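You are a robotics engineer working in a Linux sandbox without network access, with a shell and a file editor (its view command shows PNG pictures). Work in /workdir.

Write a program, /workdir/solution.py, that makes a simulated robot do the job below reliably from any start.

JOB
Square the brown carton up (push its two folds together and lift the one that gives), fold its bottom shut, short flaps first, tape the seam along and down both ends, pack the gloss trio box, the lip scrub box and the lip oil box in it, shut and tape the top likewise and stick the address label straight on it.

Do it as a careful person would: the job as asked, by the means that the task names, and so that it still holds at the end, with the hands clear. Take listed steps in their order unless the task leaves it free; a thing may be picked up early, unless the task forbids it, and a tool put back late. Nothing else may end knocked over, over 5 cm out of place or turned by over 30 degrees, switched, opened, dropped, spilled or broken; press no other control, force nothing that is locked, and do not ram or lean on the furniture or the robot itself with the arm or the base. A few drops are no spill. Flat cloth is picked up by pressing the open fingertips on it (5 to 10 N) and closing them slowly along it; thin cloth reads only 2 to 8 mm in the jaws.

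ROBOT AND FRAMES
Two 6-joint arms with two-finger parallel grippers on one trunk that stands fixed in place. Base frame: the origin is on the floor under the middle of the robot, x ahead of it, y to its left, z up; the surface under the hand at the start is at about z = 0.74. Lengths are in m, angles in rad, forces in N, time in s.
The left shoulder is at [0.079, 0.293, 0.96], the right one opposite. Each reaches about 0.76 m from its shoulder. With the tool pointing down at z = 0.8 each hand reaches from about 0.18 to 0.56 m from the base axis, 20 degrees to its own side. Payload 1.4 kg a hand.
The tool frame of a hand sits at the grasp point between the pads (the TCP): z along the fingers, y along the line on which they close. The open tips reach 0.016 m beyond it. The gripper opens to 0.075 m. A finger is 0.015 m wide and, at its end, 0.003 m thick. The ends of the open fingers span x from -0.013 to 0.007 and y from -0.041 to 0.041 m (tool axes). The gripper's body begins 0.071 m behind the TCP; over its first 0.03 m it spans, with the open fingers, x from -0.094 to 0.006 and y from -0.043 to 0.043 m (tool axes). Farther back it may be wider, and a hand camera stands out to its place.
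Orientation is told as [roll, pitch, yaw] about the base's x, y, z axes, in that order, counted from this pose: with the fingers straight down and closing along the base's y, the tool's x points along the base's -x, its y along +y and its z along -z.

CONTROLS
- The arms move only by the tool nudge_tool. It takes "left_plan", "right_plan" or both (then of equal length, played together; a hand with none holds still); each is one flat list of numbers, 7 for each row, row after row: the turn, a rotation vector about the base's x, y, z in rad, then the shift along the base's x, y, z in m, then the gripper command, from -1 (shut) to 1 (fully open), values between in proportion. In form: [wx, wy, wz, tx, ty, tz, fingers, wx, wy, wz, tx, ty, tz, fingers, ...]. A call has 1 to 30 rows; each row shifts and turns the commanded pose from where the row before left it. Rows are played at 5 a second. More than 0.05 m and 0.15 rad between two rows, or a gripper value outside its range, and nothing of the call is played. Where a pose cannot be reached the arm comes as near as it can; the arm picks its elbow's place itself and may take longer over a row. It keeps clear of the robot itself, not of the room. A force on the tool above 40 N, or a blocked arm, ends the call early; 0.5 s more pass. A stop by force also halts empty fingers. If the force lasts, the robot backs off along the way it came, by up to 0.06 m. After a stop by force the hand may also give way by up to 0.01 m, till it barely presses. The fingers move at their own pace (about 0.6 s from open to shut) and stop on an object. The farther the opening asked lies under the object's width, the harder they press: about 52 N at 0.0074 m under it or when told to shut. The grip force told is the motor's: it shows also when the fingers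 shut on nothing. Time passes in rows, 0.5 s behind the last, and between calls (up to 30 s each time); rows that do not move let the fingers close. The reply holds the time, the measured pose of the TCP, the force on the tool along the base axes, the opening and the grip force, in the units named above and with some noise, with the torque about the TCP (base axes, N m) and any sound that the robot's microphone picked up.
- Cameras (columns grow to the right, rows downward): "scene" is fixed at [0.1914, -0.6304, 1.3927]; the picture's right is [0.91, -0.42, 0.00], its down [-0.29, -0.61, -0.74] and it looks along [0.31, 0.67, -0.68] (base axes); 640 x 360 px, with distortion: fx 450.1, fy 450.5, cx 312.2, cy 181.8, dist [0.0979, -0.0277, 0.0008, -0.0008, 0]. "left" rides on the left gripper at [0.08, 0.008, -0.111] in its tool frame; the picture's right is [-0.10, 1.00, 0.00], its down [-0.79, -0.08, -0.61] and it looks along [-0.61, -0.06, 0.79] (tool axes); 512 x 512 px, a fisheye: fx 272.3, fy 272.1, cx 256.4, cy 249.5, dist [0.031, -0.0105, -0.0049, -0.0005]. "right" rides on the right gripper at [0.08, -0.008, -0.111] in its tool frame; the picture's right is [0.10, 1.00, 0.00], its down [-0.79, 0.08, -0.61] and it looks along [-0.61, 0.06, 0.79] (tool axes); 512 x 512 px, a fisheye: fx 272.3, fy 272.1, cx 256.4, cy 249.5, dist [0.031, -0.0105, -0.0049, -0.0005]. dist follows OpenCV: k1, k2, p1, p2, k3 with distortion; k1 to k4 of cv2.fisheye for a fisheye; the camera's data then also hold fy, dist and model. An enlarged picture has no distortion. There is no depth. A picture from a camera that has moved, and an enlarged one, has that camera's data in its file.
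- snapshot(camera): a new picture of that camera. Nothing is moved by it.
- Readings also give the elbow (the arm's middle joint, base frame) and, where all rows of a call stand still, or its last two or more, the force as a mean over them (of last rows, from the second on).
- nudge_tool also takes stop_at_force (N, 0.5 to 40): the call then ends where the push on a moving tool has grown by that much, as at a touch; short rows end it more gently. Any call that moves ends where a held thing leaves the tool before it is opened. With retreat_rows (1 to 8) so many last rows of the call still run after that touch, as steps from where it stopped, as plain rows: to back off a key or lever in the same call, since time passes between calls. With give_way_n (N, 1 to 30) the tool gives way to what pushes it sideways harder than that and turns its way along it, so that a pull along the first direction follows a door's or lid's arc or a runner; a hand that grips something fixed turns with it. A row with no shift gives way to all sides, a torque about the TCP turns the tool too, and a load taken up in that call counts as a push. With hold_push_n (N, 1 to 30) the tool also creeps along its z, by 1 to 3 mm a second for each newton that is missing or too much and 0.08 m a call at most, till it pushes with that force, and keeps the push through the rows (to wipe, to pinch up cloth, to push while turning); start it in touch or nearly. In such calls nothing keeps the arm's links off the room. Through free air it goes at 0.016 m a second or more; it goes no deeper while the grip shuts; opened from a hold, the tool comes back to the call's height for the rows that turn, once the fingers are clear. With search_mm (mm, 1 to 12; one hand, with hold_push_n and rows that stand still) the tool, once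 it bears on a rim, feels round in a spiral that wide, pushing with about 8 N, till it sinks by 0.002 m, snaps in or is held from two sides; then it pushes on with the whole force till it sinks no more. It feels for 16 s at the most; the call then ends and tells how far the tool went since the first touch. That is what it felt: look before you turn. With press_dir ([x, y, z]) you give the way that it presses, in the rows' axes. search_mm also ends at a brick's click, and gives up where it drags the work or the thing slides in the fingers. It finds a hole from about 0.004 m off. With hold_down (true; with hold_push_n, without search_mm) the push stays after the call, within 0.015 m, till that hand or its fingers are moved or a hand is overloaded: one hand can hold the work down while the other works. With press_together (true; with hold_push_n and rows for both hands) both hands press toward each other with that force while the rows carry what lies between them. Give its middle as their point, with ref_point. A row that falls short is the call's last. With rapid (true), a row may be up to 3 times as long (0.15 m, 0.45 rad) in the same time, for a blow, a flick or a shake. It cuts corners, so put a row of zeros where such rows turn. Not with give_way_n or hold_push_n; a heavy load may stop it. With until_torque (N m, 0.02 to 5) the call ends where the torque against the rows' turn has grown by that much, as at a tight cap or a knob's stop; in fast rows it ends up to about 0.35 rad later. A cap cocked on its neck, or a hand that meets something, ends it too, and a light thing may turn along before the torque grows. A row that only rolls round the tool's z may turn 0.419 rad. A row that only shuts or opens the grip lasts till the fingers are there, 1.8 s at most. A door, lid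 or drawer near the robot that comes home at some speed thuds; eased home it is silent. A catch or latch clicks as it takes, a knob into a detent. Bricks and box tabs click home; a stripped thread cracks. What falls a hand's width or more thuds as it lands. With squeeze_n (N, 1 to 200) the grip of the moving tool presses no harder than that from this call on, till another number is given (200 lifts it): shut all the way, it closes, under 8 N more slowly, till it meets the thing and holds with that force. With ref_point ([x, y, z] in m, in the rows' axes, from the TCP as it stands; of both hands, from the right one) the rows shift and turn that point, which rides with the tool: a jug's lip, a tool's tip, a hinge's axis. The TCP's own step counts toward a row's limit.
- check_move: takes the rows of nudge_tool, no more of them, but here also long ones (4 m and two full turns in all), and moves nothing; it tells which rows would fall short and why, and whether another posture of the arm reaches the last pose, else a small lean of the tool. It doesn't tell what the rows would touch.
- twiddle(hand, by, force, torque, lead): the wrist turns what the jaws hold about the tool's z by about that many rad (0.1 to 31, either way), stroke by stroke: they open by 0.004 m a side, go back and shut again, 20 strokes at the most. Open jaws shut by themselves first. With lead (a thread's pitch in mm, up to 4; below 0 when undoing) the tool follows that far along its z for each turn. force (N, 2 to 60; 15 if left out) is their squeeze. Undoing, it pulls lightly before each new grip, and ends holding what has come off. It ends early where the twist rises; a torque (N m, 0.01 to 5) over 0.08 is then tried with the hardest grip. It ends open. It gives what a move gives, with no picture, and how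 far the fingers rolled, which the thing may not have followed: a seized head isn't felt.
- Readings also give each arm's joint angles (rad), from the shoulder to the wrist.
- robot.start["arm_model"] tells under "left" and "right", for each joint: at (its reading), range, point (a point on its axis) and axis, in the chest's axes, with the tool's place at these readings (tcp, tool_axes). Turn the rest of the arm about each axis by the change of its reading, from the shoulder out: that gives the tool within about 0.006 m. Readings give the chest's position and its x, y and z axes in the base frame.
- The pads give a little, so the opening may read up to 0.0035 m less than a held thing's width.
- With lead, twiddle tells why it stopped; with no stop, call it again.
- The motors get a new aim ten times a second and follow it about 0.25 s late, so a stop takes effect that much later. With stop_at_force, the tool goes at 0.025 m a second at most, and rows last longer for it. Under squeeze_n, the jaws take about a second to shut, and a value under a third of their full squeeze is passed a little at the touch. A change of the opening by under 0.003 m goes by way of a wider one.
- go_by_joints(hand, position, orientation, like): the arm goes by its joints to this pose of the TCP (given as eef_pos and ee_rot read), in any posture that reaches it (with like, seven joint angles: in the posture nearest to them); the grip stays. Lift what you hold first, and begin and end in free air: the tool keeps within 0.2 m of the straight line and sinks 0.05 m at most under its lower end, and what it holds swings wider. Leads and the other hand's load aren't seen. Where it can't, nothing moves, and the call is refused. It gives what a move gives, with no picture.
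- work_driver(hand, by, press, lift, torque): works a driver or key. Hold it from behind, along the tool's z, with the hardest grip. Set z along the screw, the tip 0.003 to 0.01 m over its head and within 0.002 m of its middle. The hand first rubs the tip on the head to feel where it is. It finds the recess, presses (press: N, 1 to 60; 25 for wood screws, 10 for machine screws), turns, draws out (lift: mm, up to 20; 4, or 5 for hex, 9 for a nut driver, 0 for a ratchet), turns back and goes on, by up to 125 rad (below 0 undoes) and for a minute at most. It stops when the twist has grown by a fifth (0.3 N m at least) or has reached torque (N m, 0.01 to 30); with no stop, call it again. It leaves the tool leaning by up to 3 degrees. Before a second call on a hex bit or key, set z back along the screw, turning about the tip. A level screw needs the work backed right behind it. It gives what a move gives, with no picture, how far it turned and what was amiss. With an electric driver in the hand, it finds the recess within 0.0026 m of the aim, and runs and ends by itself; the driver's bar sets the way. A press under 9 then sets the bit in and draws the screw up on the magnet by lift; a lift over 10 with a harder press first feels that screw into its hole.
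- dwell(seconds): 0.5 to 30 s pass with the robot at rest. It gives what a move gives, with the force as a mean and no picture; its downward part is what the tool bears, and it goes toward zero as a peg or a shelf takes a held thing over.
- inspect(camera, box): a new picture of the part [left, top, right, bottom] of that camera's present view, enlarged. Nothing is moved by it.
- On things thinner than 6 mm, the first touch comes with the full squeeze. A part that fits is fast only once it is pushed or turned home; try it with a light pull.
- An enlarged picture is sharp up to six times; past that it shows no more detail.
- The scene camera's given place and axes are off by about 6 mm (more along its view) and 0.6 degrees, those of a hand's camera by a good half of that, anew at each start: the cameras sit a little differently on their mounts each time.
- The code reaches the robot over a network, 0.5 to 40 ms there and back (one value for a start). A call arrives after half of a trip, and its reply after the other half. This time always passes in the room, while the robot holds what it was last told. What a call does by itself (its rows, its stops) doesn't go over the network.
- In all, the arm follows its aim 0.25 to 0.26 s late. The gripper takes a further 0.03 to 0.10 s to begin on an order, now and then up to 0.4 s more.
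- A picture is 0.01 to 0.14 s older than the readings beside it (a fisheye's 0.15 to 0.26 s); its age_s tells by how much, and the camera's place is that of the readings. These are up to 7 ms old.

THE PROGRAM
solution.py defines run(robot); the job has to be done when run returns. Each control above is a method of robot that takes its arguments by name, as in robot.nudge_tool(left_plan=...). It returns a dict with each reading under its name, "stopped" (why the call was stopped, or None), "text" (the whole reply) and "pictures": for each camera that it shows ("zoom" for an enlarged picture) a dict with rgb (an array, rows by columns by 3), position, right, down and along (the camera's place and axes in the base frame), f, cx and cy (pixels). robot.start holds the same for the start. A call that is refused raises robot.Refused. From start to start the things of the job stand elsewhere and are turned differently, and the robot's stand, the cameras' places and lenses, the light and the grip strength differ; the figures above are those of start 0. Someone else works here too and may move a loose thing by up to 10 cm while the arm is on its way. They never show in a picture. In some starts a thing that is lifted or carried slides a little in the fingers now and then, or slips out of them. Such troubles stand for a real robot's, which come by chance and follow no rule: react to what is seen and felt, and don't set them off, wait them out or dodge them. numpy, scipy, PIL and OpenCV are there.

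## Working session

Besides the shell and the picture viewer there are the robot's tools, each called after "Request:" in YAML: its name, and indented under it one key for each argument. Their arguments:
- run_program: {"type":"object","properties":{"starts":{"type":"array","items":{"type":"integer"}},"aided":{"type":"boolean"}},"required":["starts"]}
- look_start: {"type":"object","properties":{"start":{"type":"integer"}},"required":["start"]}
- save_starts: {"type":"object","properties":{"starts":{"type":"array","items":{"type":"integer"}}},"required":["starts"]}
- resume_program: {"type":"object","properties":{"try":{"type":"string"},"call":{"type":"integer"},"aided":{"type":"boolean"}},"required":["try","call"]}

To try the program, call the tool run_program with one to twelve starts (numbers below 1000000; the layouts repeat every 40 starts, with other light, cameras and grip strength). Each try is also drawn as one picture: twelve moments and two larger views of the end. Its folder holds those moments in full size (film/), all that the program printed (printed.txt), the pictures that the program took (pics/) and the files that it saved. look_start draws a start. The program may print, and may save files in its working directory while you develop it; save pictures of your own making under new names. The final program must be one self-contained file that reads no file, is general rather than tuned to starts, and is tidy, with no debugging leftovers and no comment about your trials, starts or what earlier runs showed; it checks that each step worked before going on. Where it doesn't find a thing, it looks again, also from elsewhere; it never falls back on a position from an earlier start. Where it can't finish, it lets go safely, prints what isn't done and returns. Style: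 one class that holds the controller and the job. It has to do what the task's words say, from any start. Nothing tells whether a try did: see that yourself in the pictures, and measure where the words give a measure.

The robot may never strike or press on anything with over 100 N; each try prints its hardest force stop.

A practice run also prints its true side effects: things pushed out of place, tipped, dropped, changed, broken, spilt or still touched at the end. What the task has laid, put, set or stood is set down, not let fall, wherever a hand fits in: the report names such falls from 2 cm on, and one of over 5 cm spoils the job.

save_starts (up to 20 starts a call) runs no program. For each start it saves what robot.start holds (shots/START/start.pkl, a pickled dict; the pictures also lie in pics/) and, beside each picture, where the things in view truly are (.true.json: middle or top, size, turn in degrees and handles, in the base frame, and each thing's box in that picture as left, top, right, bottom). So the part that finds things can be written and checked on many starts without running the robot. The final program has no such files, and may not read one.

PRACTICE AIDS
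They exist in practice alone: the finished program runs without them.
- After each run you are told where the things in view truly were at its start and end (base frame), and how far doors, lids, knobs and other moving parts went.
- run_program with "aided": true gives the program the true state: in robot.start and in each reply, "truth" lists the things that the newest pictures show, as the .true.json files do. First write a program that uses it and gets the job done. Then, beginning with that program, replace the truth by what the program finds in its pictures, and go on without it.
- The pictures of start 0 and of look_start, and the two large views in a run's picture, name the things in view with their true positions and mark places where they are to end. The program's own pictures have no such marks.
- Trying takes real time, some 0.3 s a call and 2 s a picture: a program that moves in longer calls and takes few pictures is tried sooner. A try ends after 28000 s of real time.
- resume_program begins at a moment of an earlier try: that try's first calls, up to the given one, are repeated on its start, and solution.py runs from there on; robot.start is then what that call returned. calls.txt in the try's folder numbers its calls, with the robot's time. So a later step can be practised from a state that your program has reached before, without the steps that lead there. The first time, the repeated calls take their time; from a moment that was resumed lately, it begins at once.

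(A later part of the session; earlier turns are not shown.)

```bash
cd /workdir && cat src/c_move.py; sed -n 1,170p src/z_dev.py
```

```text
class Packer:
    """The controller and the job."""

    def __init__(self, robot):
        self.robot, self.reading = robot, robot.start
        self.rng = np.random.default_rng(0)
        self.error = {h: np.zeros(18) for h in HANDS}
        self.arm = dict(ARMS)
        self.wood = {h: np.zeros(3) for h in HANDS}
        self.bias = {h: np.zeros(6) for h in HANDS}
        self.held = {h: None for h in HANDS}
        self.sent = {h: self.read_pose(h) for h in HANDS}
        self.target, self.mount = {}, {}
        for h in HANDS:
            self.stay(h, opening(self.width(h)))
        self.room = dict(FIXTURES)
        self.table_top = self.carton = self.gun_home = self.zone = None
        self.spots, self.heard = {}, ''

    # ------------------------------------------------------------ moving

    def read_pose(self, h):
        R = Rotation.from_euler('xyz', self.reading[h + '_ee_rot']).as_matrix() * vec(-1, 1, -1)
        return np.array(self.reading[h + '_eef_pos']), R

    def joints(self, h):
        return inverse(ARMS[h], *self.read_pose(h))[0] + self.error[h][:6]

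    def pose(self, h):
        return Way(*forward(self.arm[h], self.joints(h))[:2])

    def wanted(self, h):
        return Way(*forward(self.arm[h], self.target[h].q)[:2])

    def lag(self, h, at=TIP):
        """How far the tool's point `at` has still to go to where it is wanted."""
        wanted, pose = self.wanted(h), self.pose(h)
        return wanted.p + wanted.R @ at - pose.p - pose.R @ at

    def width(self, h):
        return self.reading[h + '_grip_width']

    def stay(self, h, grip):
        """Makes the posture in which the arm stands its target."""
        self.target[h] = Target(self.joints(h), np.zeros(6), np.zeros(6), grip)
        self.bias[h] = np.zeros(6)

    def wait(self, seconds):
        self.reading = self.robot.dwell(seconds=seconds)

    def command_for(self, h, target):
        """The pose to send so that the soft joints come to rest at the target and exert its wrench."""
        J, held, sag = jacobian(self.arm[h], target.q), self.held[h], 0
        if held:
            arm = forward(self.arm[h], target.q)[1] @ held.balls[:, :3].mean(0)
            sag = held.weight * np.r_[EZ, np.cross(arm, EZ)] @ J / STIFFNESS
            sag = sag * min(.045 / length(J[:3] @ sag), 1)
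        friction = FRICTION * vec(1, 1 + 1.05 * max(np.sin(target.q[1]), -.3), 1, 1, 1, 1)
        extra = self.bias[h] + friction * target.side + target.wrench @ J / STIFFNESS + sag
        if held:
            extra = extra * min(.063 / length(J[:3] @ extra), 1)
        q = target.q - self.error[h][:6] + extra
        return forward(ARMS[h], np.clip(q, LIMITS[:, 0] + .005, LIMITS[:, 1] - .005))[:2]

    def trim(self, h, free=(), at=TIP):
        """Makes up for what the joints trail by, but not for a trail of the point `at` along the directions `free`."""
        target = self.target[h]
        error = target.q - self.joints(h)
        if len(free):
            J = jacobian(self.arm[h], target.q)
            N = np.array(free) @ (J[:3] + np.cross(J[3:].T, self.wanted(h).R @ at).T)
            error = error - (N / STIFFNESS).T @ np.linalg.solve((N / STIFFNESS) @ N.T, N @ error)
        most = vec(4, 4, 4, 12, 12, 12) * DEG
        self.bias[h] = np.clip(self.bias[h] + .7 * error, -most, most)
        self.target[h] = target._replace(side=np.clip(target.side + error / (.4 * DEG), -1, 1))

    def settle(self, *hands):
        """Trims the arms till they stand where they are wanted."""
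        for _ in range(4):
            off = [h for h in hands if length(self.lag(h)) > .004]
            for h in off:
                self.trim(h)
            if off:
                self.play([{h: self.target[h] for h in off}] * 2)

    @staticmethod
    def next_target(before, q, wrench, grip):
        return Target(q, np.clip(before.side + (q - before.q) / (.15 * DEG), -1, 1), wrench, grip)

    def rows_for(self, targets):
        """Up to a call's rows for the targets: each hand's numbers, the poses that they command, and the target's index."""
        rows, sent = [], {h: self.sent[h] for h in targets[0]}
        for i, target in enumerate(targets[:30]):
            step = {}
            for h in sent:
                p, R = self.command_for(h, target[h])
                step[h] = np.r_[turn_of(R @ sent[h][1].T), p - sent[h][0]]
            n = int(max(max(length(x[:3]) / .149, length(x[3:]) / .0495) for x in step.values())) + 1
            if len(rows) + n > 30:
                break
            for _ in range(n):
                sent = {h: (sent[h][0] + x[3:] / n, turn(x[:3] / n) @ sent[h][1]) for h, x in step.items()}
                rows.append(({h: [*map(float, x / n), float(target[h].grip)] for h, x in step.items()}, sent, i))
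        return rows

    def play(self, targets):
        """Sends a list of joint targets, one for each moving hand in each row.

        It goes on past a few rows that fall short, and where an arm counts as blocked although it stands where it is wanted.
        """
        patience = 8
        while targets:
            rows = self.rows_for(targets)
            self.reading = self.robot.nudge_tool(**{h + '_plan': [x for row in rows for x in row[0][h]] for h in targets[0]})
            self.heard += ''.join(re.findall('heard: .*', self.reading['text']))
            short = dict(re.findall(r'(left|right) hand out of reach.*?row (\d+)', self.reading['text']))
            _, sent, i = rows[min(map(int, short.values()), default=len(rows)) - 1]
            self.sent.update(sent)
            self.target.update(targets[i])
            if stop := self.reading['stopped']:
                self.sent.update({h: self.read_pose(h) for h in sent})
                if 'blocked' not in stop or patience < 3 or max(length(self.lag(h)) for h in sent) > .02:
                    for h in sent:
                        self.stay(h, self.target[h].grip)
                    raise Trouble(f'a move was stopped ({stop})')
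                i, patience = i - (patience > 5), patience - 3
            for h in short:
                self.reconcile(h, 1)
            targets, patience = targets[i + 1:], patience - len(short)
            if patience < 0:
                raise Trouble('an arm cannot follow its way')

    def move(self, paths, speed=.1, spin=.6, rest=1):
        """Moves the hands together along straight lines through their waypoints."""
        paths = {h: path if isinstance(path, list) else [path] for h, path in paths.items()}
        now, targets, count = {h: self.target[h] for h in paths}, [], max(map(len, paths.values()))
        for i in range(count):
            stretches, rows = {}, 1
            for h, path in paths.items():
                way, (p0, R0) = path[min(i, len(path) - 1)], forward(self.arm[h], now[h].q)[:2]
                p, R = p0 if way.p is None else way.p, R0 if way.R is None else way.R
                force = np.zeros(3) if way.force is None else way.force
                start, rotation = p0 + R0 @ way.at, turn_of(R @ R0.T)
                shift, change = p + R @ way.at - start, np.r_[force, np.cross(R @ way.at, force)] - now[h].wrench
                stretches[h] = way, start, shift, R0, rotation, now[h], change
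                rows = max(rows, 5 * length(shift) / speed, 5 * length(rotation) / spin, length(change[:3]) / 4)
            for t in pace(rows, i == count - 1):
                for h, (way, start, shift, R0, rotation, first, change) in stretches.items():
                    R = turn(rotation * t) @ R0
                    q, margin = inverse(self.arm[h], start + shift * t - R @ way.at, R)
                    if margin < -4 * DEG:
                        raise Trouble(f'the {h} arm cannot reach a place on its way')
                    grip = first.grip if way.grip is None else way.grip
                    now[h] = self.next_target(now[h], q, first.wrench + change * t, grip)
                targets.append(dict(now))
        self.play(targets + targets[-1:] * rest)

    def jaws(self, h, grip):
        self.play([{h: self.target[h]._replace(grip=grip)}] * 5)

    def balls(self, h, q=None, grip=None):
        target = self.target[h]
        return arm_balls(self.arm[h], target.q if q is None else q, target.grip if grip is None else grip,
                         self.held[h] and self.held[h].balls)

    def clearance(self, h, q, grip=None, ignore=(), touching=False):
        """Least distance of the arm in the postures q from the room and the other arm."""
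        centres, radii = self.balls(h, q, grip)
        if touching:
            radii[FINGER_ENDS] = -1
        joints, t = forward(self.arm[h], q)[2], np.linspace(0, 1, 5)[:, None]
        boxes = [box for name, box in self.room.items() if not name.startswith(ignore)]
        gaps = [(box_gap(box, centres) - radii).min(-1) for box in boxes]
        gaps.append(ball_gap((centres[..., :-11, :], radii[:-11]), (joints[..., 1:2, :] * (1 - t) + joints[..., 2:3, :] * t, t[:, 0] * 0 + .052)))
        gaps.append(dot(joints[..., 4, :] - self.arm[h].root, heading(q[..., :1] / DEG)) - .08)
        if 'arm' not in ignore:
            gaps.append(ball_gap((centres, radii), self.balls(OTHER[h])) - .01)
        return np.min(gaps, 0)

    def postures(self, h, paths):
        return inverse(self.arm[h], np.array([[way.p for way in path] for path in paths]),
                       np.array([[way.R for way in path] for path in paths]))

    def rate(self, h, paths, ignore=(), room=.015):
        """For each path: 1 where it keeps well off the joints' limits and the room, below 0 where it does not."""
        q, margin = self.postures(h, paths)
        score = np.minimum(margin.min(1) / (20 * DEG), 1)
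        score[np.abs(np.diff(q, axis=1)).max((1, 2), initial=0) > 2.2] = -1
        some = score > 0
        if some.any():
            gap = self.clearance(h, q[some], paths[0][0].grip, ignore, True).min(1)
            score[some] = np.minimum(score[some], gap / room)
        return score

    def best_of(self, h, options, path_of, ignore=(), room=.015):
        """The best rating of an option's path, earlier options being preferred, and that option."""
        score = self.rate(h, [path_of(option) for option in options], ignore, room) - np.linspace(0, .3, len(options))
        return score.max(), options[score.argmax()]

    def choose(self, h, options, path_of, ignore=(), room=.015):
        score, option = self.best_of(h, options, path_of, ignore, room)
        if score < -.45:
            raise Trouble(f'the {h} hand finds no room for its work')
        return option

    def rate_pair(self, options, path_of, ignore=(), room=.015):
        """The best rating of two paths that the hands follow together, and each hand's option for it."""
        kept, scores, balls = [], [], []
        for h in HANDS:
            paths = [path_of(h, option) for option in options[h]]
            score = self.rate(h, paths, ignore + ('arm',), room) - np.linspace(0, .3, len(paths))
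            best = np.argsort(-score)[:30]
            kept.append([options[h][i] for i in best])
            scores.append(score[best])
            balls.append(self.balls(h, self.postures(h, [paths[i] for i in best])[0], paths[0][0].grip))
        gaps = np.array([ball_gap((centres, balls[0][1]), balls[1]).min(-1) for centres in balls[0][0]])
        worst = np.minimum(np.minimum.outer(*scores), gaps / .025)
        i, j = np.unravel_index(np.argmax(worst + .1 * np.add.outer(*scores)), worst.shape)
        return worst[i, j], {'left': kept[0][i], 'right': kept[1][j]}

    def choose_pair(self, options, path_of, ignore=(), room=.015):
        score, chosen = self.rate_pair(options, path_of, ignore, room)
        if score < -.4:
            raise Trouble('the two hands find no room for their work')
        return chosen

    def route(self, h, goal, grip):
        """The postures by which the arm gets to the goal and keeps off everything."""
        start, t = self.target[h].q, np.linspace(0, 1, 16)[:, None]
        ends = self.clearance(h, np.array([start, goal]), grip)

        def cost(*via):
            legs = list(zip((start, *via), (*via, goal)))
            q = np.concatenate([a + (b - a) * t for a, b in legs])
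            p = forward(self.arm[h], q)[0]
            need = np.minimum(ends[0] + .3 * length(p - p[0]), ends[1] + .3 * length(p - p[-1])) - .003
            lack = (np.minimum(need, .03) - self.clearance(h, q, grip)).max()
            return max(lack, 0), sum(np.abs(b - a).max() for a, b in legs)

        best, best_via = cost(), []
        for i in range(600):
            if best[0] == 0 and (i == 0 or i > 50):
                break
            if len(best_via) and i % 2:
                around, spread = best_via, .3
            else:
                shares = vec(.5) if i % 4 else vec(.1, .9)
                around, spread = start + (goal - start) * shares[:, None] + vec(0, -.15, -.1, 0, 0, 0), 1
            via = around + spread * vec(.3, .35, .35, .35, .3, .15) * self.rng.normal(size=around.shape)
            via = np.clip(via, LIMITS[:, 0] + .25, LIMITS[:, 1] - .25)
            tried = cost(*via)
            if tried < best:
                best, best_via = tried, via
        if best[0] > .015:
            raise Trouble(f'the {h} arm finds no free way')
        return [*best_via, goal]

    def go(self, h, way, spin=.9):
        """Takes the hand through free air to the waypoint."""
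        goal, margin = inverse(self.arm[h], way.p, way.R)
        if margin < -2 * DEG:
            raise Trouble(f'the {h} arm cannot reach its place')
        now, targets = self.target[h], []
        grip = now.grip if way.grip is None or self.held[h] else way.grip
        self.bias[h] = np.zeros(6)
        for q in self.route(h, goal, max(grip, now.grip)):
            q0 = now.q
            rows = max(5 * (np.abs(q - q0) * vec(1, 1, 1, .8, .8, .7)).max() / spin,
                       length(forward(self.arm[h], q)[0] - forward(self.arm[h], q0)[0]) / (.06 * spin), 1)
            for t in pace(rows, q is goal):
                now = self.next_target(now, q0 + (q - q0) * t, np.zeros(6), grip)
                targets.append({h: now})
        self.play(targets + targets[-1:])
        self.reconcile(h, .1 if self.held[h] else .2)

    def reconcile(self, h, share):
        """Draws the record of the commanded pose, which rows only add to, toward the pose that the arm bears out."""
        (p, R), (p0, R0) = self.command_for(h, self.target[h]._replace(q=self.joints(h))), self.sent[h]
        self.sent[h] = p0 + share * (p - p0), turn(share * turn_of(R @ R0.T)) @ R0

    def meet(self, ways):
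        """Takes the hands to their waypoints one after the other; the second makes way for the first if need be."""
        first, way = next(iter(ways.items()))
        if ball_gap(self.balls(first, inverse(self.arm[first], way.p, way.R)[0]), self.balls(OTHER[first])) < .03:
            self.rest(OTHER[first])
        for h, way in ways.items():
            self.go(h, way)
        self.settle(*ways)

    def arrive(self, h, way, spin=.9):
        self.go(h, way, spin)
        self.settle(h)



# ================================================================ development shim (not in the final program)
import builtins, pickle, sys, os, glob, time, traceback
np.set_printoptions(precision=4, suppress=True, linewidth=200)
LOG = None
def log(*a):
    builtins.print(*a, file=LOG, flush=True)
def I(x): return ','.join(str(int(round(v))) if np.isfinite(v) else 'nan' for v in np.ravel(x))
def plain(x):
    if isinstance(x, tuple) and hasattr(x, '_fields'): return {'__nt': type(x).__name__, 'v': [plain(v) for v in x]}
    if isinstance(x, dict): return {k: plain(v) for k, v in x.items()}
    if isinstance(x, (list, tuple)): return type(x)(plain(v) for v in x)
    return x
def unplain(x):
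    if isinstance(x, dict) and '__nt' in x: return globals()[x['__nt']](*[unplain(v) for v in x['v']])
    if isinstance(x, dict): return {k: unplain(v) for k, v in x.items()}
    if isinstance(x, (list, tuple)): return type(x)(unplain(v) for v in x)
    return x
def caller(n=1):
    f = sys._getframe(2); names = []
    while f and len(names) < n:
        if f.f_code.co_name not in ('play', 'move', 'go', 'snap', 'view_of', 'attempt', '<lambda>', '<listcomp>', 'look', 'glance', 'jaws', 'choose', 'choose_pair'): names.append(f'{f.f_code.co_name}:{f.f_lineno}')
        f = f.f_back
    return '<'.join(names)
def flat_true(T):
    a = []; b = []
    for k, p in (('', (0, 0)), (' left wall', (-.03, 0)), (' back wall', (.16, 0)), (' right wall', (.19, 0)), (' back top flap', (.16, .0905)), (' back bottom flap', (.16, -.0905)), (' front top flap', (0, .0905)), (' front bottom flap', (0, -.0905)), (' left top flap', (-.03, .087)), (' left bottom flap', (-.03, -.087)), (' right top flap', (.19, .087)), (' right bottom flap', (.19, -.087))):
        if 'brown carton' + k in T: a.append(complex(*p)); b.append(complex(*T['brown carton' + k]['centre'][:2]))
    if len(a) < 3: return None
    a = np.array(a); b = np.array(b); r = ((b - b.mean()) * np.conj(a - a.mean())).sum(); r /= abs(r); c = b.mean() - r * (a.mean() - .08)
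    return Box(vec(c.real, c.imag, TABLE + .007), yawed(np.angle(r) / DEG), THINGS['flat carton'].half)
SIDES = ('right', 'left', 'front', 'back')
def tube_true(T, old):
    """the true carton in its own frame (z toward the top); angles that are not listed stay as in old"""
    flaps = old.flaps.copy() if old else np.zeros((2, 4)); skew = old.skew if old else 0
    for e, end in enumerate(('top', 'bottom')):
        for i, side in enumerate(SIDES):
            if f'brown carton {side} {end} flap' in T: flaps[e, i] = T[f'brown carton {side} {end} flap']['now']
    for side, k in (('left', 1), ('right', 1), ('back', -1)):
        if f'brown carton {side} wall' in T: skew = k * (T[f'brown carton {side} wall']['now'] - 90)
    P = panels(Carton(0 * EZ, np.eye(3), skew, flaps)); a = []; b = []
    for i, side in enumerate(SIDES):
        kind = 'short' if i < 2 else 'long'
        for mine, name in ((f'carton wall {i}', f'brown carton {side} wall' if side != 'front' else 'brown carton'), (f'carton upper {kind} flap {i}', f'brown carton {side} top flap'), (f'carton lower {kind} flap {i}', f'brown carton {side} bottom flap')):
            if name in T: a.append(P[mine].c); b.append(T[name]['centre'])
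    if len(a) < 4: return None
    a = np.array(a); b = np.array(b); R = Rotation.align_vectors(b - b.mean(0), a - a.mean(0))[0].as_matrix()
    return Carton(b.mean(0) - R @ a.mean(0), R, skew, flaps)
def like(t, mine):
    """the true carton, with its axes named as in mine"""
    c, R, skew, flaps = t
    if R[:, 2] @ mine.R[:, 2] < 0: R, skew, flaps = R * vec(1, -1, -1), -skew, flaps[::-1, [0, 1, 3, 2]]
    if R[:, 0] @ mine.R[:, 0] < 0: R, flaps = R * vec(-1, -1, 1), flaps[:, [1, 0, 3, 2]]
    return Carton(c, R, skew, flaps)
class Spy:
    def __init__(s, robot): s.r, s.n, s.truth, s.start, s.Refused = robot, 0, {}, robot.start, robot.Refused; s.take(robot.start)
    def take(s, reply):
        s.fresh = {t['name']: t for t in reply.get('truth') or []}; s.truth.update(s.fresh)
        return reply
    def __getattr__(s, name):
        def call(**k):
            s.n += 1
            r = s.take(getattr(s.r, name)(**k))
            if r.get('stopped'): log('stopped', s.n, caller(4).split('<', 1)[-1], r['stopped'][:70])
            for m in re.findall('(left|right) hand out of reach.*?: (row.*)', r['text']): log('SHORT', s.n, caller(4).split('<', 1)[-1], *m)
            return r
        return call
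class Dev(Packer):
    USE_TRUTH = False
    def __init__(s, robot):
        super().__init__(Spy(robot)); s.pics = 0; s.frame = (0 * EZ, np.eye(3)); s.true_tube = None; s.first = 0; s.last_step = 99; s.seen = {}; s.sups = []
    def view_of(s, h):
        v = super().view_of(h); s.pics += 1; name = f'{s.pics:03d}_{h[0]}'; s.seen.update(s.robot.fresh)
        cv2.imwrite(name + '.png', s.reading['pictures'][h]['rgb'][:, :, ::-1])
        pickle.dump(plain(dict(view=v._replace(image=None), blind=np.packbits(np.isnan(v.image[..., 0])), truth=s.robot.truth, fresh=s.robot.fresh, state=s.state(), where=caller(3))), open(name + '.pkl', 'wb'))
        return v
    def state(s): return {k: v for k, v in s.__dict__.items() if k not in ('robot', 'reading', 'rng', 'seen', 'first', 'last_step')}
    def mine(s, x): return x._replace(c=s.frame[0] + s.frame[1] @ x.c, R=s.frame[1] @ x.R)
    def true_box(s, name, T):
        if name == 'flat carton': b = flat_true(T); return b and s.mine(b)
        t = T.get(name.replace('tape', 'red tape'))
        if name == 'label feeder':
            t = T.get('address label')
            return t and s.mine(Box(vec(*t['centre']) - yawed(t['yaw']) @ LABEL.c, yawed(t['yaw']), THINGS[name].half))
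        return t and s.mine(Box(vec(*t['centre']), yawed(t['yaw']), THINGS[name].half))
    def miss(s, name, T):
        t, b = s.true_box(name, T), s.room[name]
        if not t: return '?'
        return f"{I((b.c - t.c)[:2] * 1e3)} {wrap(yaw_of(b.R[:, 0]) - yaw_of(t.R[:, 0]), 90 if 'scrub' in name else 180 if 'box' in name else 360):.1f}"
    def calibrate(s, views, anew):
        miss = super().calibrate(views, anew); t = flat_true(s.robot.truth); b = s.room['flat carton']
        if t: R = b.R @ t.R.T; s.frame = (b.c - R @ t.c, R); log('cal', len(views), I(miss), 'frame', I((b.c - t.c) * 1e3), round(yaw_of(R[:, 0]), 1))
        return miss
    def seek(s, name, views, guess, within, turns=None):
        r = super().seek(name, views, guess, within, turns); s.score = r[1]; return r
    def fit(s, *a, **k):
        r = super().fit(*a, **k); s.support = np.nanmean(r.support); return r
    def find(s, name, views):
        try: super().find(name, views)
        except Trouble:
            t = s.true_box(name, s.robot.truth); log('NOT FOUND', name)
            if not (t and s.USE_TRUTH): raise
            s.room[name] = t
        log('find', name, round(s.score, 2), s.miss(name, s.robot.truth), 'at', I(s.room[name].c[:2] * 1e3), I(yaw_of(s.room[name].R[:, 0])))
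    def recognize(s, name, views):
        r = super().recognize(name, views); T = s.seen; s.seen = {}
        log(f'  #{s.pics} recognize', name, f'{s.score:.2f} {s.support:.2f} moved', r and round(r * 1e3), 'err', s.miss(name, T), 'at', I(s.room[name].c[:2] * 1e3), I(yaw_of(s.room[name].R[:, 0])), caller())
        return r
    def look(s, h, *a, **k):
        if sys._getframe(2).f_code.co_name != 'x' and h == 'left': s.seen = {}
        return super().look(h, *a, **k)
    def fit_carton(s, *a):
        r = super().fit_carton(*a); s.sups.append(r[0]); return r
    def see_packed(s, name):
        r = super().see_packed(name); t = tube_true(s.robot.fresh, s.true_tube); T = s.robot.truth
        if t: t = like(t, s.carton._replace(R=s.frame[1].T @ s.carton.R))
        log(f'  #{s.pics} packed', r is not None and I(r @ s.carton.R * 1e3), *[f"{n.split()[1]} {I((vec(*T[n]['centre']) - t.c) @ t.R * 1e3)} {wrap(T[n]['yaw'] - yaw_of(t.R[:, 0]), 90):.0f}" for n in BOXES if t and n in s.robot.fresh])
        return r
    def show(s, c): return f"{I(c.c * 1e3)} u{I(c.R[:, 0] * 100)} skew {c.skew:.0f} flaps {I(c.flaps[0])}/{I(c.flaps[1])}"
    def see_carton(s, *a, **k):
        guess = s.carton; s.seen = {}; s.sups = []; r = super().see_carton(*a, **k); s.support = max(s.sups); t = tube_true(s.seen, s.true_tube); c = s.carton
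        if t:
            s.true_tube = t; t = like(s.mine(t), c); rot = turn_of(c.R @ t.R.T) / DEG
            log(f'  #{s.pics} carton true', s.show(t), f'| guess off {I((guess.c - t.c) * 1e3)} {I(turn_of(guess.R @ t.R.T) / DEG)} | fit {s.support:.2f}/{len(s.sups)} err', I((c.c - t.c) * 1e3), I(rot), f'{c.skew - t.skew:.0f}', I(c.flaps[0] - t.flaps[0]), caller())
            if s.USE_TRUTH and (length(c.c - t.c) > .012 or length(rot) > 5 or abs(c.skew - t.skew) > 6 or np.abs(c.flaps[0] - t.flaps[0]).max() > 15):
                s.set_carton(t._replace(R=turn(-rot * DEG * vec(-1, -1, 0)) @ t.R if length(rot[:2]) < 5 else t.R)); log('     (truth used)')
        else: log(f'  #{s.pics} carton fit', s.show(c), f'{s.support:.2f}', caller())
        return r
    def play(s, targets):
        try: super().play(targets)
        except Trouble:
            log('STOP', caller(2), s.reading['time_s'], s.reading['stopped']); log({h: [I(t[h].q / DEG) for t in targets[::4]] for h in targets[0]}, {h: I(s.joints(h) / DEG) for h in HANDS}); raise
        ang = ' '.join(''.join(w[0] for w in k.split()[2:]) + f"={t['now']:.0f}" for k, t in s.robot.fresh.items() if 'now' in t and abs(t['now']) > 3)
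        builtins.print(s.robot.n, f"t{s.reading['time_s']:.0f}", caller(2), *[f"{h[0]}:{I(s.pose(h).p * 1e3)} lag{I(s.lag(h) * 1e3)} F{I(s.reading[h + '_force'])} off{length(s.sent[h][0] - s.read_pose(h)[0]) * 1e3:.0f}/{length(turn_of(s.sent[h][1] @ s.read_pose(h)[1].T)) / DEG:.0f} w{s.width(h) * 1e3:.0f} q{I(s.joints(h) / DEG)}" for h in targets[0]], ang, *re.findall('heard: .*', s.reading['text']), file=MOVES, flush=True)
    def roll_on(s, hold, along, over, pitch, *a):
        r = super().roll_on(hold, along, over, pitch, *a); at = s.gun_way(0, 0, 0).at
        builtins.print('     roller aim', I((along * 1e3, over * 1e3, pitch)), 'at', I(vec(*r) * 1e3), 'side', I(s.lag('right', at) @ s.carton.R[:, 1] * 1e3), s.true_roller(), file=MOVES, flush=True)
        return r
    def true_roller(s):
        T = s.robot.fresh; g = T.get('red tape gun'); t = tube_true(T, s.true_tube)
        if not (g and t and g.get('handles')): return ''
        t = like(t, s.carton._replace(R=s.frame[1].T @ s.carton.R)); hd = g['handles'][0]; hd = hd['at'] if isinstance(hd, dict) and 'at' in hd else hd
        try: a = (vec(*g['centre']) - t.c) @ t.R * (-1, 1, 1); b = (vec(*hd) - t.c) @ t.R * (-1, 1, 1)
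        except Exception: return str(g)
        d = a - b; ang = np.arctan2(d[2], d[0]) - np.arctan2(-.017, -.0915) - np.pi
        return f"| true gun c {I(a * 1e3)} handle {I(b * 1e3)} carton {I((s.mine(t).c - s.carton.c) @ s.carton.R * 1e3)} {I(turn_of(s.mine(t).R @ s.carton.R.T) / DEG)}"
    def bare_seam(s):
        r = super().bare_seam(); log(f'  #{s.pics} seam', ''.join('.' if x else '#' for x in r)); return r
    def steps(s): return super().steps()[s.first:s.last_step + 1]
    def mark(s, i, name):
        pickle.dump(plain(dict(state=s.state(), truth=s.robot.truth, n=s.robot.n)), open(f'step{i}.pkl', 'wb'))
        for f in (LOG, MOVES): builtins.print(f"STEP {i} {name} call {s.robot.n} t{s.reading['time_s']:.0f} real {time.time() - T0:.0f}", file=f, flush=True)
    def attempt(s, name, step):
        i = [x[0] for x in Packer.steps(s)].index(name); s.mark(i, name)
        def logged():
            try: step()
            except Exception as t: log('TROUBLE', type(t).__name__[:1], t, [f'{x.name}:{x.lineno}' for x in traceback.extract_tb(t.__traceback__)[1:]]); raise
        r = super().attempt(name, logged)
        if r and i == s.last_step: s.mark(i + 1, 'next')
        return r
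def run(robot):
    global LOG, MOVES, T0
    LOG = open('log.txt', 'w'); MOVES = open('moves.txt', 'w'); T0 = time.time()
    s = Dev(robot); s.last_step = LAST
    if RESUME:
        d = unplain(pickle.load(open(f'/workdir/runs/{RESUME[0]}/step{RESUME[1]}.pkl', 'rb'))); s.__dict__.update(d['state']); s.first = RESUME[1]; s.robot.n = d.get('n', 316); s.robot.truth = {**d['truth'], **s.robot.truth}
    try: s.work()
    except Exception: log(traceback.format_exc()); raise
    finally: log(f"END call {s.robot.n} t{s.reading['time_s']:.0f} real {time.time() - T0:.0f}")
```

```bash
cd /workdir && awk '/def lead_carton/,/def place_carton/' src_057/e_job.py; for r in runs/057_start* runs/058_start*; do b=$(basename $r); echo "== $b"; ./lg.sh $b "STEP 2" 130 | awk '/^S[0-9]/{on=($1=="S2"||$1=="S3")} on' | grep -E "^S3|open_tube|lead_carton|TROUBLE" | sed -E 's/\| guess off ([^|]*)\|.*(open_tube|lead_carton).*/\1 \2/' | cut -c1-120; done
```

```text
    def lead_carton(self, goal):
        """Pinches one of the upper long flaps and leads the carton to the goal.

        One that lies is first tipped up in the loose jaws, till the flap is in line with them, and then stood on its end.
        """
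        start, lies, paths = self.carton, int(self.carton.R[2, 2] < .5), []
        for tilt in (20, 30, 40) if lies else (0,):
            tilts = [tipped(start, tilt * share) for share in (0, .5, 1)]
            stages = [settled(between(tilts[-1], goal, share)) for share in np.linspace(0, 1, 6)]
            for grasp in flap_pinches(start):
                first, *up = [on(state, grasp)._replace(R=tilts[-1].R @ grasp.R) for state in tilts]
                paths.append([shifted(first, start.R[:, 2] * .032), first, *up,
                              *[on(state, grasp, .005 + .005 * lies, EZ * lies) for state in stages], on(goal, grasp), on(goal, grasp, .05)])
        scores = np.array([np.minimum(self.rate(h, [ways[:2] for ways in paths], ('arm',), .006), self.rate(h, paths, ('carton', 'arm')))
                           - np.linspace(0, .3, len(paths)) + .2 * (h == 'left') * (1 - lies) for h in HANDS])
        if scores.max() < -.35:
            raise Trouble('the hands find no way to lead the carton')
        hand, best = np.unravel_index(scores.argmax(), scores.shape)
        h, ways = HANDS[hand], [way._replace(grip=None) for way in paths[best]]
        self.rest(OTHER[h])
        self.arrive(h, paths[best][0])
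        self.move({h: ways[1]}, .06)
        if lies:
            self.jaws(h, -.3)
            self.move({h: ways[2:4]}, .08)
        self.jaws(h, -1)
        self.move({h: ways[4:-2]}, .08, .4)
        self.trim(h, [EZ])
        self.move({h: ways[-2]}, .04)
        self.jaws(h, 0)
        self.move({h: ways[-1]})
        self.set_carton(goal)
        self.see_carton([start] + [between(start, goal, .5)] * (1 - lies), skew=2 if start.flaps.max() > 60 else 6)

    def place_carton(self, work):
== 057_start200
S3 166 t339
  #41 385,-12,871 u0,-100,0 skew 0 0,0,1,0/0,1,0,1 5,2,-1 0,0,0  lead_carton
== 057_start201
S3 173 t346
  #43 390,-16,871 u-1,-100,0 skew 5 0,0,1,0/0,0,0,1 0,6,-1 0,0,0  lead_carton
== 057_start205
S3 185 t376
== 057_start212
TROUBLE neither fold gives ['square:1538']
TROUBLE neither fold gives ['square:1538']
TROUBLE neither fold gives ['square:1538']
TROUBLE neither fold gives ['square:1538']
== 057_start217
S3 159 t319
== 057_start218
S3 252 t488
== 057_start219
TROUBLE neither fold gives ['square:1538']
S3 167 t351
SHORT 219 lead_carton:1577<place_carton:1597<stand_up:1603 right row 10 (row 10: arm would meet robot's body; short by 0
SHORT 220 lead_carton:1577<place_carton:1597<stand_up:1603 right row 1 (row 1: arm would meet robot's body; short by 0.0
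SHORT 221 lead_carton:1577<place_carton:1597<stand_up:1603 right row 1 (row 1: arm would meet robot's body; short by 0.0
SHORT 222 lead_carton:1577<place_carton:1597<stand_up:1603 right row 1 (row 1: arm would meet robot's body; short by 0.0
SHORT 223 lead_carton:1577<place_carton:1597<stand_up:1603 right row 1 (row 1: arm would meet robot's body; short by 0.0
SHORT 224 lead_carton:1577<place_carton:1597<stand_up:1603 right row 1 (row 1: arm would meet robot's body; short by 0.0
SHORT 225 lead_carton:1577<place_carton:1597<stand_up:1603 right row 1 (row 1: arm would meet robot's body; short by 0.0
SHORT 226 lead_carton:1577<place_carton:1597<stand_up:1603 right row 1 (row 1: arm would meet robot's body; short by 0.0
SHORT 227 lead_carton:1577<place_carton:1597<stand_up:1603 right row 1 (row 1: arm would meet robot's body; short by 0.0
STOP arrive:969<lead_carton:1577 536.1 None
TROUBLE an arm cannot follow its way ['stand_up:1603', 'place_carton:1597', 'lead_carton:1577', 'arrive:969', 'go:951', 
TROUBLE right arm cannot reach a place on its way ['stand_up:1602', 'square:1547', 'move:830']
TROUBLE right arm cannot reach a place on its way ['stand_up:1602', 'square:1547', 'move:830']
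TROUBLE a move was stopped (stopped in row 8 (left hand): arm was blocked; commanded pose is now measured one) ['stand_u
== 057_start220
S3 170 t365
== 057_start222
S3 169 t337
  #41 388,-7,871 u1,-100,0 skew 1 0,0,0,0/0,0,0,1 2,-3,-1 0,0,0  lead_carton
== 057_start227
S3 199 t398
== 057_start233
S3 199 t400
  #45 388,-19,871 u1,-100,0 skew 8 0,0,1,0/0,1,0,1 2,9,-1 0,0,0  lead_carton
== 057_start239
S3 168 t338
== 058_start241
  #37 414,-87,823 u0,-100,0 skew 7 0,0,0,0/0,0,0,0 -3,23,1 0,0,3  open_tube
S3 155 t307
STOP lead_carton:1610<place_carton:1626 331.0 stopped in row 4 (left hand): held thing left tool; commanded pose is now 
TROUBLE T a move was stopped (stopped in row 4 (left hand): held thing left tool; commanded pose is now measured one) ['
== 058_start247
  #39 410,-102,823 u5,-100,0 skew 6 0,0,0,0/0,0,0,0 -6,19,1 0,0,0  open_tube
S3 168 t347
  #41 391,-12,871 u0,-100,0 skew 8 0,0,1,0/0,0,0,1 -1,2,-1 0,0,0  lead_carton
== 058_start248
  #41 392,-149,824 u-1,-100,0 skew -2 0,0,0,0/0,0,0,0 -6,6,0 0,0,0  open_tube
S3 175 t364
  #43 373,-71,871 u0,-100,0 skew 2 0,0,1,1/0,0,0,1 7,1,-1 0,0,0  lead_carton
== 058_start252
  #37 347,-126,823 u0,-100,0 skew 7 0,0,0,0/0,1,0,0 -7,17,1 0,0,-1  open_tube
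  #39 342,-47,823 u-1,-100,0 skew -3 0,0,0,1/0,1,0,0 7,-46,0 0,0,1  open_tube
S3 173 t366
TROUBLE T right camera cannot be brought near enough ['stand_up:1632', 'place_carton:1626', 'lead_carton:1618', 'see_car
TROUBLE T right arm finds no free way ['stand_up:1632', 'place_carton:1626', 'lead_carton:1603', 'rest:1017', 'go:957', 
TROUBLE T right arm finds no free way ['stand_up:1632', 'place_carton:1626', 'lead_carton:1603', 'rest:1017', 'go:957', 
TROUBLE T right arm finds no free way ['stand_up:1632', 'place_carton:1626', 'lead_carton:1603', 'rest:1017', 'go:957', 
== 058_start259
  #35 369,-10,823 u-9,-100,0 skew 5 0,0,0,0/0,0,0,0 -7,-46,0 0,0,5  open_tube
S3 134 t279
STOP lead_carton:1609<place_carton:1626 299.9 stopped in row 5 (left hand): held thing left tool; commanded pose is now 
TROUBLE T a move was stopped (stopped in row 5 (left hand): held thing left tool; commanded pose is now measured one) ['
STOP lead_carton:1610<place_carton:1626 342.4 stopped in row 6 (right hand): held thing left tool; commanded pose is now
TROUBLE T a move was stopped (stopped in row 6 (right hand): held thing left tool; commanded pose is now measured one) [
== 058_start260
TROUBLE T neither fold gives ['square:1516', 'open_tube:1567']
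  #54 405,-111,823 u-5,-100,0 skew 7 0,0,0,0/0,0,0,0 -2,22,1 0,0,4  open_tube
S3 240 t481
  #56 389,-9,871 u0,-100,0 skew 7 0,0,1,0/0,0,0,1 1,-1,-1 0,0,0  lead_carton
```

```bash
cd /workdir && ./mv.sh 058_start241 3 "." 1,8 200; ./mv.sh 058_start259 3 "." 1,22 200;  ./mv.sh 058_start247 3 "." 1,11 200; ./mv.sh 058_start248 3 "." 1,11 200; ./mv.sh 058_start260 3 "." 1,11 200; grep -n "def tipped" -A8 src_057/bb_things.py; grep -n "def flap_pinches" -A8 src_057/bb_things.py; cat t56.py
```

```text
STEP 3 stand the carton bottom up call 155 real 452
156 1017 r:296,-410,1011 lag0,0,-1 F4,0,2 off5/2 w75 q-25,-6,102,69,90,0 bw=97
157 982 l:269,-43,905 lag0,-1,0 F0,1,2 off10/1 w53 q-59,2,152,-40,100,47 bw=97
158 1607 l:300,-42,902 lag1,-1,2 F-4,4,1 off5/1 w53 q-53,6,148,-40,106,50 bw=97
159 1609 l:303,-47,910 lag-2,4,-6 F-3,2,1 off11/2 w27 q-53,6,147,-40,106,50 bbf=-5 bw=100
161 2120 l:324,-43,927 lag0,1,-2 F0,1,0 off2/1 w38 q-50,4,143,-33,109,52 bw=100
162 2122 l:312,-17,972 lag2,0,5 F0,0,-4 off15/1 w38 q-48,-9,142,-19,110,52 bw=100
163 2120 r:296,-407,1010 lag1,-2,1 F-3,2,-3 off2/1 w75 q-25,-6,103,70,90,0 bw=100
STEP 3 stand the carton bottom up call 134 real 441
135 1017 r:294,-411,1009 lag2,1,1 F4,-1,1 off9/2 w75 q-25,-6,103,70,90,0 bw=95
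136 982 l:230,5,907 lag0,0,-2 F1,0,3 off10/1 w52 q-67,-14,154,-16,86,47 bw=95
137 1607 l:262,4,904 lag0,-2,1 F-4,4,1 off12/2 w52 q-60,-9,151,-18,92,50 bw=96
139 2120 l:266,-4,916 lag0,0,0 F0,0,1 off0/0 w38 q-60,-10,151,-20,92,52 bw=99
140 2122 l:255,20,967 lag0,-1,5 F0,-1,-4 off13/2 w38 q-60,-24,146,-1,92,52 bw=100
141 2120 r:294,-409,1007 lag-1,-1,1 F-4,2,-3 off2/1 w75 q-25,-6,103,69,90,0 bw=100
142 1017 l:318,277,1008 lag1,0,2 F-3,0,-3 off5/2 w75 q-6,-6,102,69,90,-1 bw=100
143 1017 r:301,-410,1009 lag-5,0,0 F-2,-1,-2 off9/2 w75 q-24,-6,102,68,90,0 bw=100
144 1283 l:368,102,993 lag-2,0,3 F-6,2,-2 off8/2 w75 q-17,20,83,68,121,-24 bw=100
147 1283 r:367,-162,1017 lag-6,1,1 F-6,0,-2 off8/3 w75 q1,15,94,72,47,46 bw=100
150 1017 l:318,278,1009 lag1,0,1 F3,-1,2 off10/2 w75 q-5,-6,102,70,90,-1 bw=100
151 982 r:234,3,907 lag-5,2,-1 F0,0,4 off10/1 w53 q72,-9,149,-14,106,-37 bw=100
152 775 r:230,5,906 lag-1,0,0 F1,0,3 off11/2 w53 q73,-9,149,-15,107,-35 bw=100
153 1607 r:260,3,904 lag1,-1,2 F-3,-4,1 off9/1 w53 q66,-6,148,-17,102,-39 bw=100
154 1609 r:264,10,912 lag-3,-8,-7 F-3,-3,1 off5/1 w27 q66,-6,147,-19,101,-40 bw=98 ltf=4
156 2120 l:318,277,1007 lag-1,1,1 F-3,0,-2 off1/0 w75 q-5,-5,102,70,90,-1 bw=96
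157 2120 r:300,0,939 lag0,0,0 F2,0,1 off0/0 w38 q58,-8,140,-7,94,-44 bw=96
158 2122 r:284,-21,991 lag0,1,6 F1,-1,-4 off14/1 w38 q59,-19,135,8,95,-43 bw=97
159 1017 l:324,275,1011 lag-6,2,-1 F-1,1,-1 off9/3 w75 q-6,-5,101,69,90,-1 bw=97
160 1017 r:294,-409,1008 lag2,-1,2 F-2,2,-4 off3/2 w75 q-24,-7,104,69,91,2 bw=97
161 1283 l:294,124,1002 lag-6,3,2 F5,0,2 off10/1 w75 q-19,-12,117,47,118,-20 bw=97
STEP 3 stand the carton bottom up call 168 real 488
169 1017 r:298,-410,1010 lag-2,0,0 F4,-1,2 off12/2 w75 q-26,-5,102,69,90,0 bw=96
171 982 l:266,-63,903 lag-1,0,1 F-1,-1,4 off11/1 w53 q-67,11,154,-58,86,58 bw=96
172 1607 l:297,-61,904 lag0,0,-1 F-4,4,1 off9/1 w53 q-61,13,151,-57,91,60 bw=96
173 1609 l:297,-61,903 lag0,0,1 F-2,3,2 off7/1 w27 q-61,13,151,-57,91,60 bw=96
174 1610 l:431,-55,1011 lag2,0,2 F-5,2,-1 off7/1 w27 q-41,9,122,-22,110,66 bw=98
175 1611 l:431,-54,1010 lag2,0,4 F-5,3,0 off6/0 w2 q-41,9,121,-22,111,66 bw=98
176 1612 l:472,34,992 lag-1,1,0 F-8,-1,-3 off2/2 w2 q-19,29,78,44,144,56 bw=98
177 1614 l:471,36,982 lag-1,-1,0 F0,0,2 off15/2 w2 q-19,29,79,43,145,56 bw=98
178 1615 l:471,35,982 lag0,0,0 F-2,1,1 off15/2 w38 q-19,29,80,42,145,56 bw=98
179 1616 l:470,35,1032 lag1,0,-1 F-8,1,-4 off8/2 w38 q-19,30,67,54,145,56 bw=98
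STEP 3 stand the carton bottom up call 175 real 485
176 1017 r:296,-410,1008 lag-1,0,2 F2,0,2 off5/2 w74 q-24,-6,102,68,90,1 bw=88
177 982 l:248,-147,904 lag-1,0,-1 F0,-1,2 off15/2 w53 q-77,19,122,-17,73,41 bw=88
178 1607 l:278,-146,902 lag2,-2,1 F-2,4,1 off9/1 w53 q-73,21,120,-19,77,44 bw=88
179 1609 l:280,-150,908 lag0,3,-5 F-3,5,0 off9/1 w26 q-73,21,120,-19,77,45 bw=89
180 1610 l:487,-153,1030 lag1,3,1 F-8,6,-3 off13/2 w26 q-49,35,68,19,98,56 bw=91
181 1611 l:487,-152,1029 lag1,2,2 F-6,7,1 off12/2 w2 q-49,35,68,19,98,57 bw=91
182 1612 l:461,-72,992 lag-2,2,0 F-4,1,-2 off18/4 w2 q-37,41,52,54,124,45 bw=91
183 1614 l:460,-71,987 lag-1,1,-5 F7,-6,3 off9/2 w2 q-37,40,56,52,124,44 bw=92
184 1615 l:460,-71,986 lag-1,1,-5 F5,-3,2 off9/2 w38 q-37,40,56,52,124,44 bw=92
185 1616 l:459,-69,1031 lag0,-1,1 F-8,5,-6 off13/3 w38 q-37,45,36,67,124,44 bw=92
STEP 3 stand the carton bottom up call 240 real 588
241 1017 r:297,-412,1012 lag-1,2,-2 F-3,2,-2 off3/2 w75 q-25,-5,101,69,90,0 bw=97
243 982 l:264,-55,901 lag1,-1,4 F0,-1,3 off8/1 w53 q-64,9,156,-57,94,59 bw=97
244 775 l:265,-55,902 lag0,-2,3 F0,-1,0 off5/2 w53 q-64,9,156,-57,94,60 bw=97
245 1607 l:297,-60,909 lag-1,2,-5 F-3,3,2 off9/2 w53 q-59,12,152,-57,99,61 bw=97
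246 1609 l:297,-60,907 lag-1,1,-3 F-3,3,1 off8/1 w26 q-59,12,152,-56,99,61 bw=97
247 1610 l:432,-67,1017 lag0,2,-3 F-6,4,-1 off9/1 w26 q-41,11,118,-20,116,67 bw=97
248 1611 l:432,-68,1015 lag1,2,-1 F-5,3,0 off7/1 w3 q-41,11,118,-20,116,67 bw=97
249 1612 l:476,32,996 lag-5,3,-4 F-8,1,-2 off5/2 w3 q-20,29,77,43,144,55 bw=97
250 1614 l:473,34,988 lag-2,1,-6 F0,0,6 off22/2 w3 q-19,29,78,43,145,55 bw=97
251 1615 l:473,34,989 lag-2,1,-7 F0,0,0 off23/2 w38 q-20,29,78,43,145,55 bw=97
111:def tipped(carton, angle):
112-    """The lying carton, tipped up about the far rim of its lower wall."""
113-    rim, tilt = carton.c - carton.R @ vec(0, .08, .13), turn(-carton.R[:, 0] * angle * DEG)
114-    return carton._replace(c=rim + tilt @ (carton.c - rim), R=tilt @ carton.R)
115-
116-
117-def faced_up(carton):
118-    """A standing carton with the end that is on top as its upper end and its long axis pointing to the right."""
119-    c, R, skew, flaps = carton
171:def flap_pinches(carton):
172-    """The ways to pinch one of the carton's upper long flaps, in its own frame."""
173-    pinches = []
174-    for along, lean, side, flip in product((0, -.045, .045), (0, -15, 15, -30, 30, -45, 45, -60, 60), (1, -1), (1, -1)):
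175-        flap = mix(EZ, -EY * side, carton.flaps[0, 2 + (side < 0)])
176-        R = frame_zy(mix(-flap, EX, lean), np.cross(flap, EX) * flip)
177-        pinches.append(Way(vec(along, .0815 * side, .05) + flap * .062, R, .4))
178-    return pinches
179-
from nv import *
class P(Dev):
    def rest(s,h): raise StopIteration
    def rate(s,*a): r=super().rate(*a); s.rs.append(r); return r
s=P(Fake(START)); s.mount={}
opts=list(product((20,35,50),(0,-45,45,-75,75),PINCH_LEANS,(1,-1),(1,-1)))
for yaw in (-90,):
  print('yaw',yaw,' y=',*[f'{y:17.2f}' for y in np.arange(.02,-.19,-.05)])
  for x in (.32,.34,.36,.38,.41,.44):
    row=[]
    for y in np.arange(.02,-.19,-.05):
        start=settled(Carton(vec(x,y,0),yawed(yaw)@np.c_[EX,EZ,-EY],0,np.zeros((2,4)))); s.set_carton(start); s.rs=[]; t0=time.time()
        try: s.lead_carton(settled(start._replace(c=vec(.38,-.02,0),R=yawed(-90))))
        except (StopIteration,Trouble): pass
        sc=np.array([np.minimum(*s.rs[:2]),np.minimum(*s.rs[2:])]); k,i=np.unravel_index((sc-np.linspace(0,.3,len(opts))).argmax(),sc.shape)
        row.append(f"{'lr'[k]}{sc[k,i]:5.2f}({opts[i][0]},{opts[i][1]:3},{opts[i][2]:3})")
    print(f'x={x}',*row,round(time.time()-t0,1))
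```

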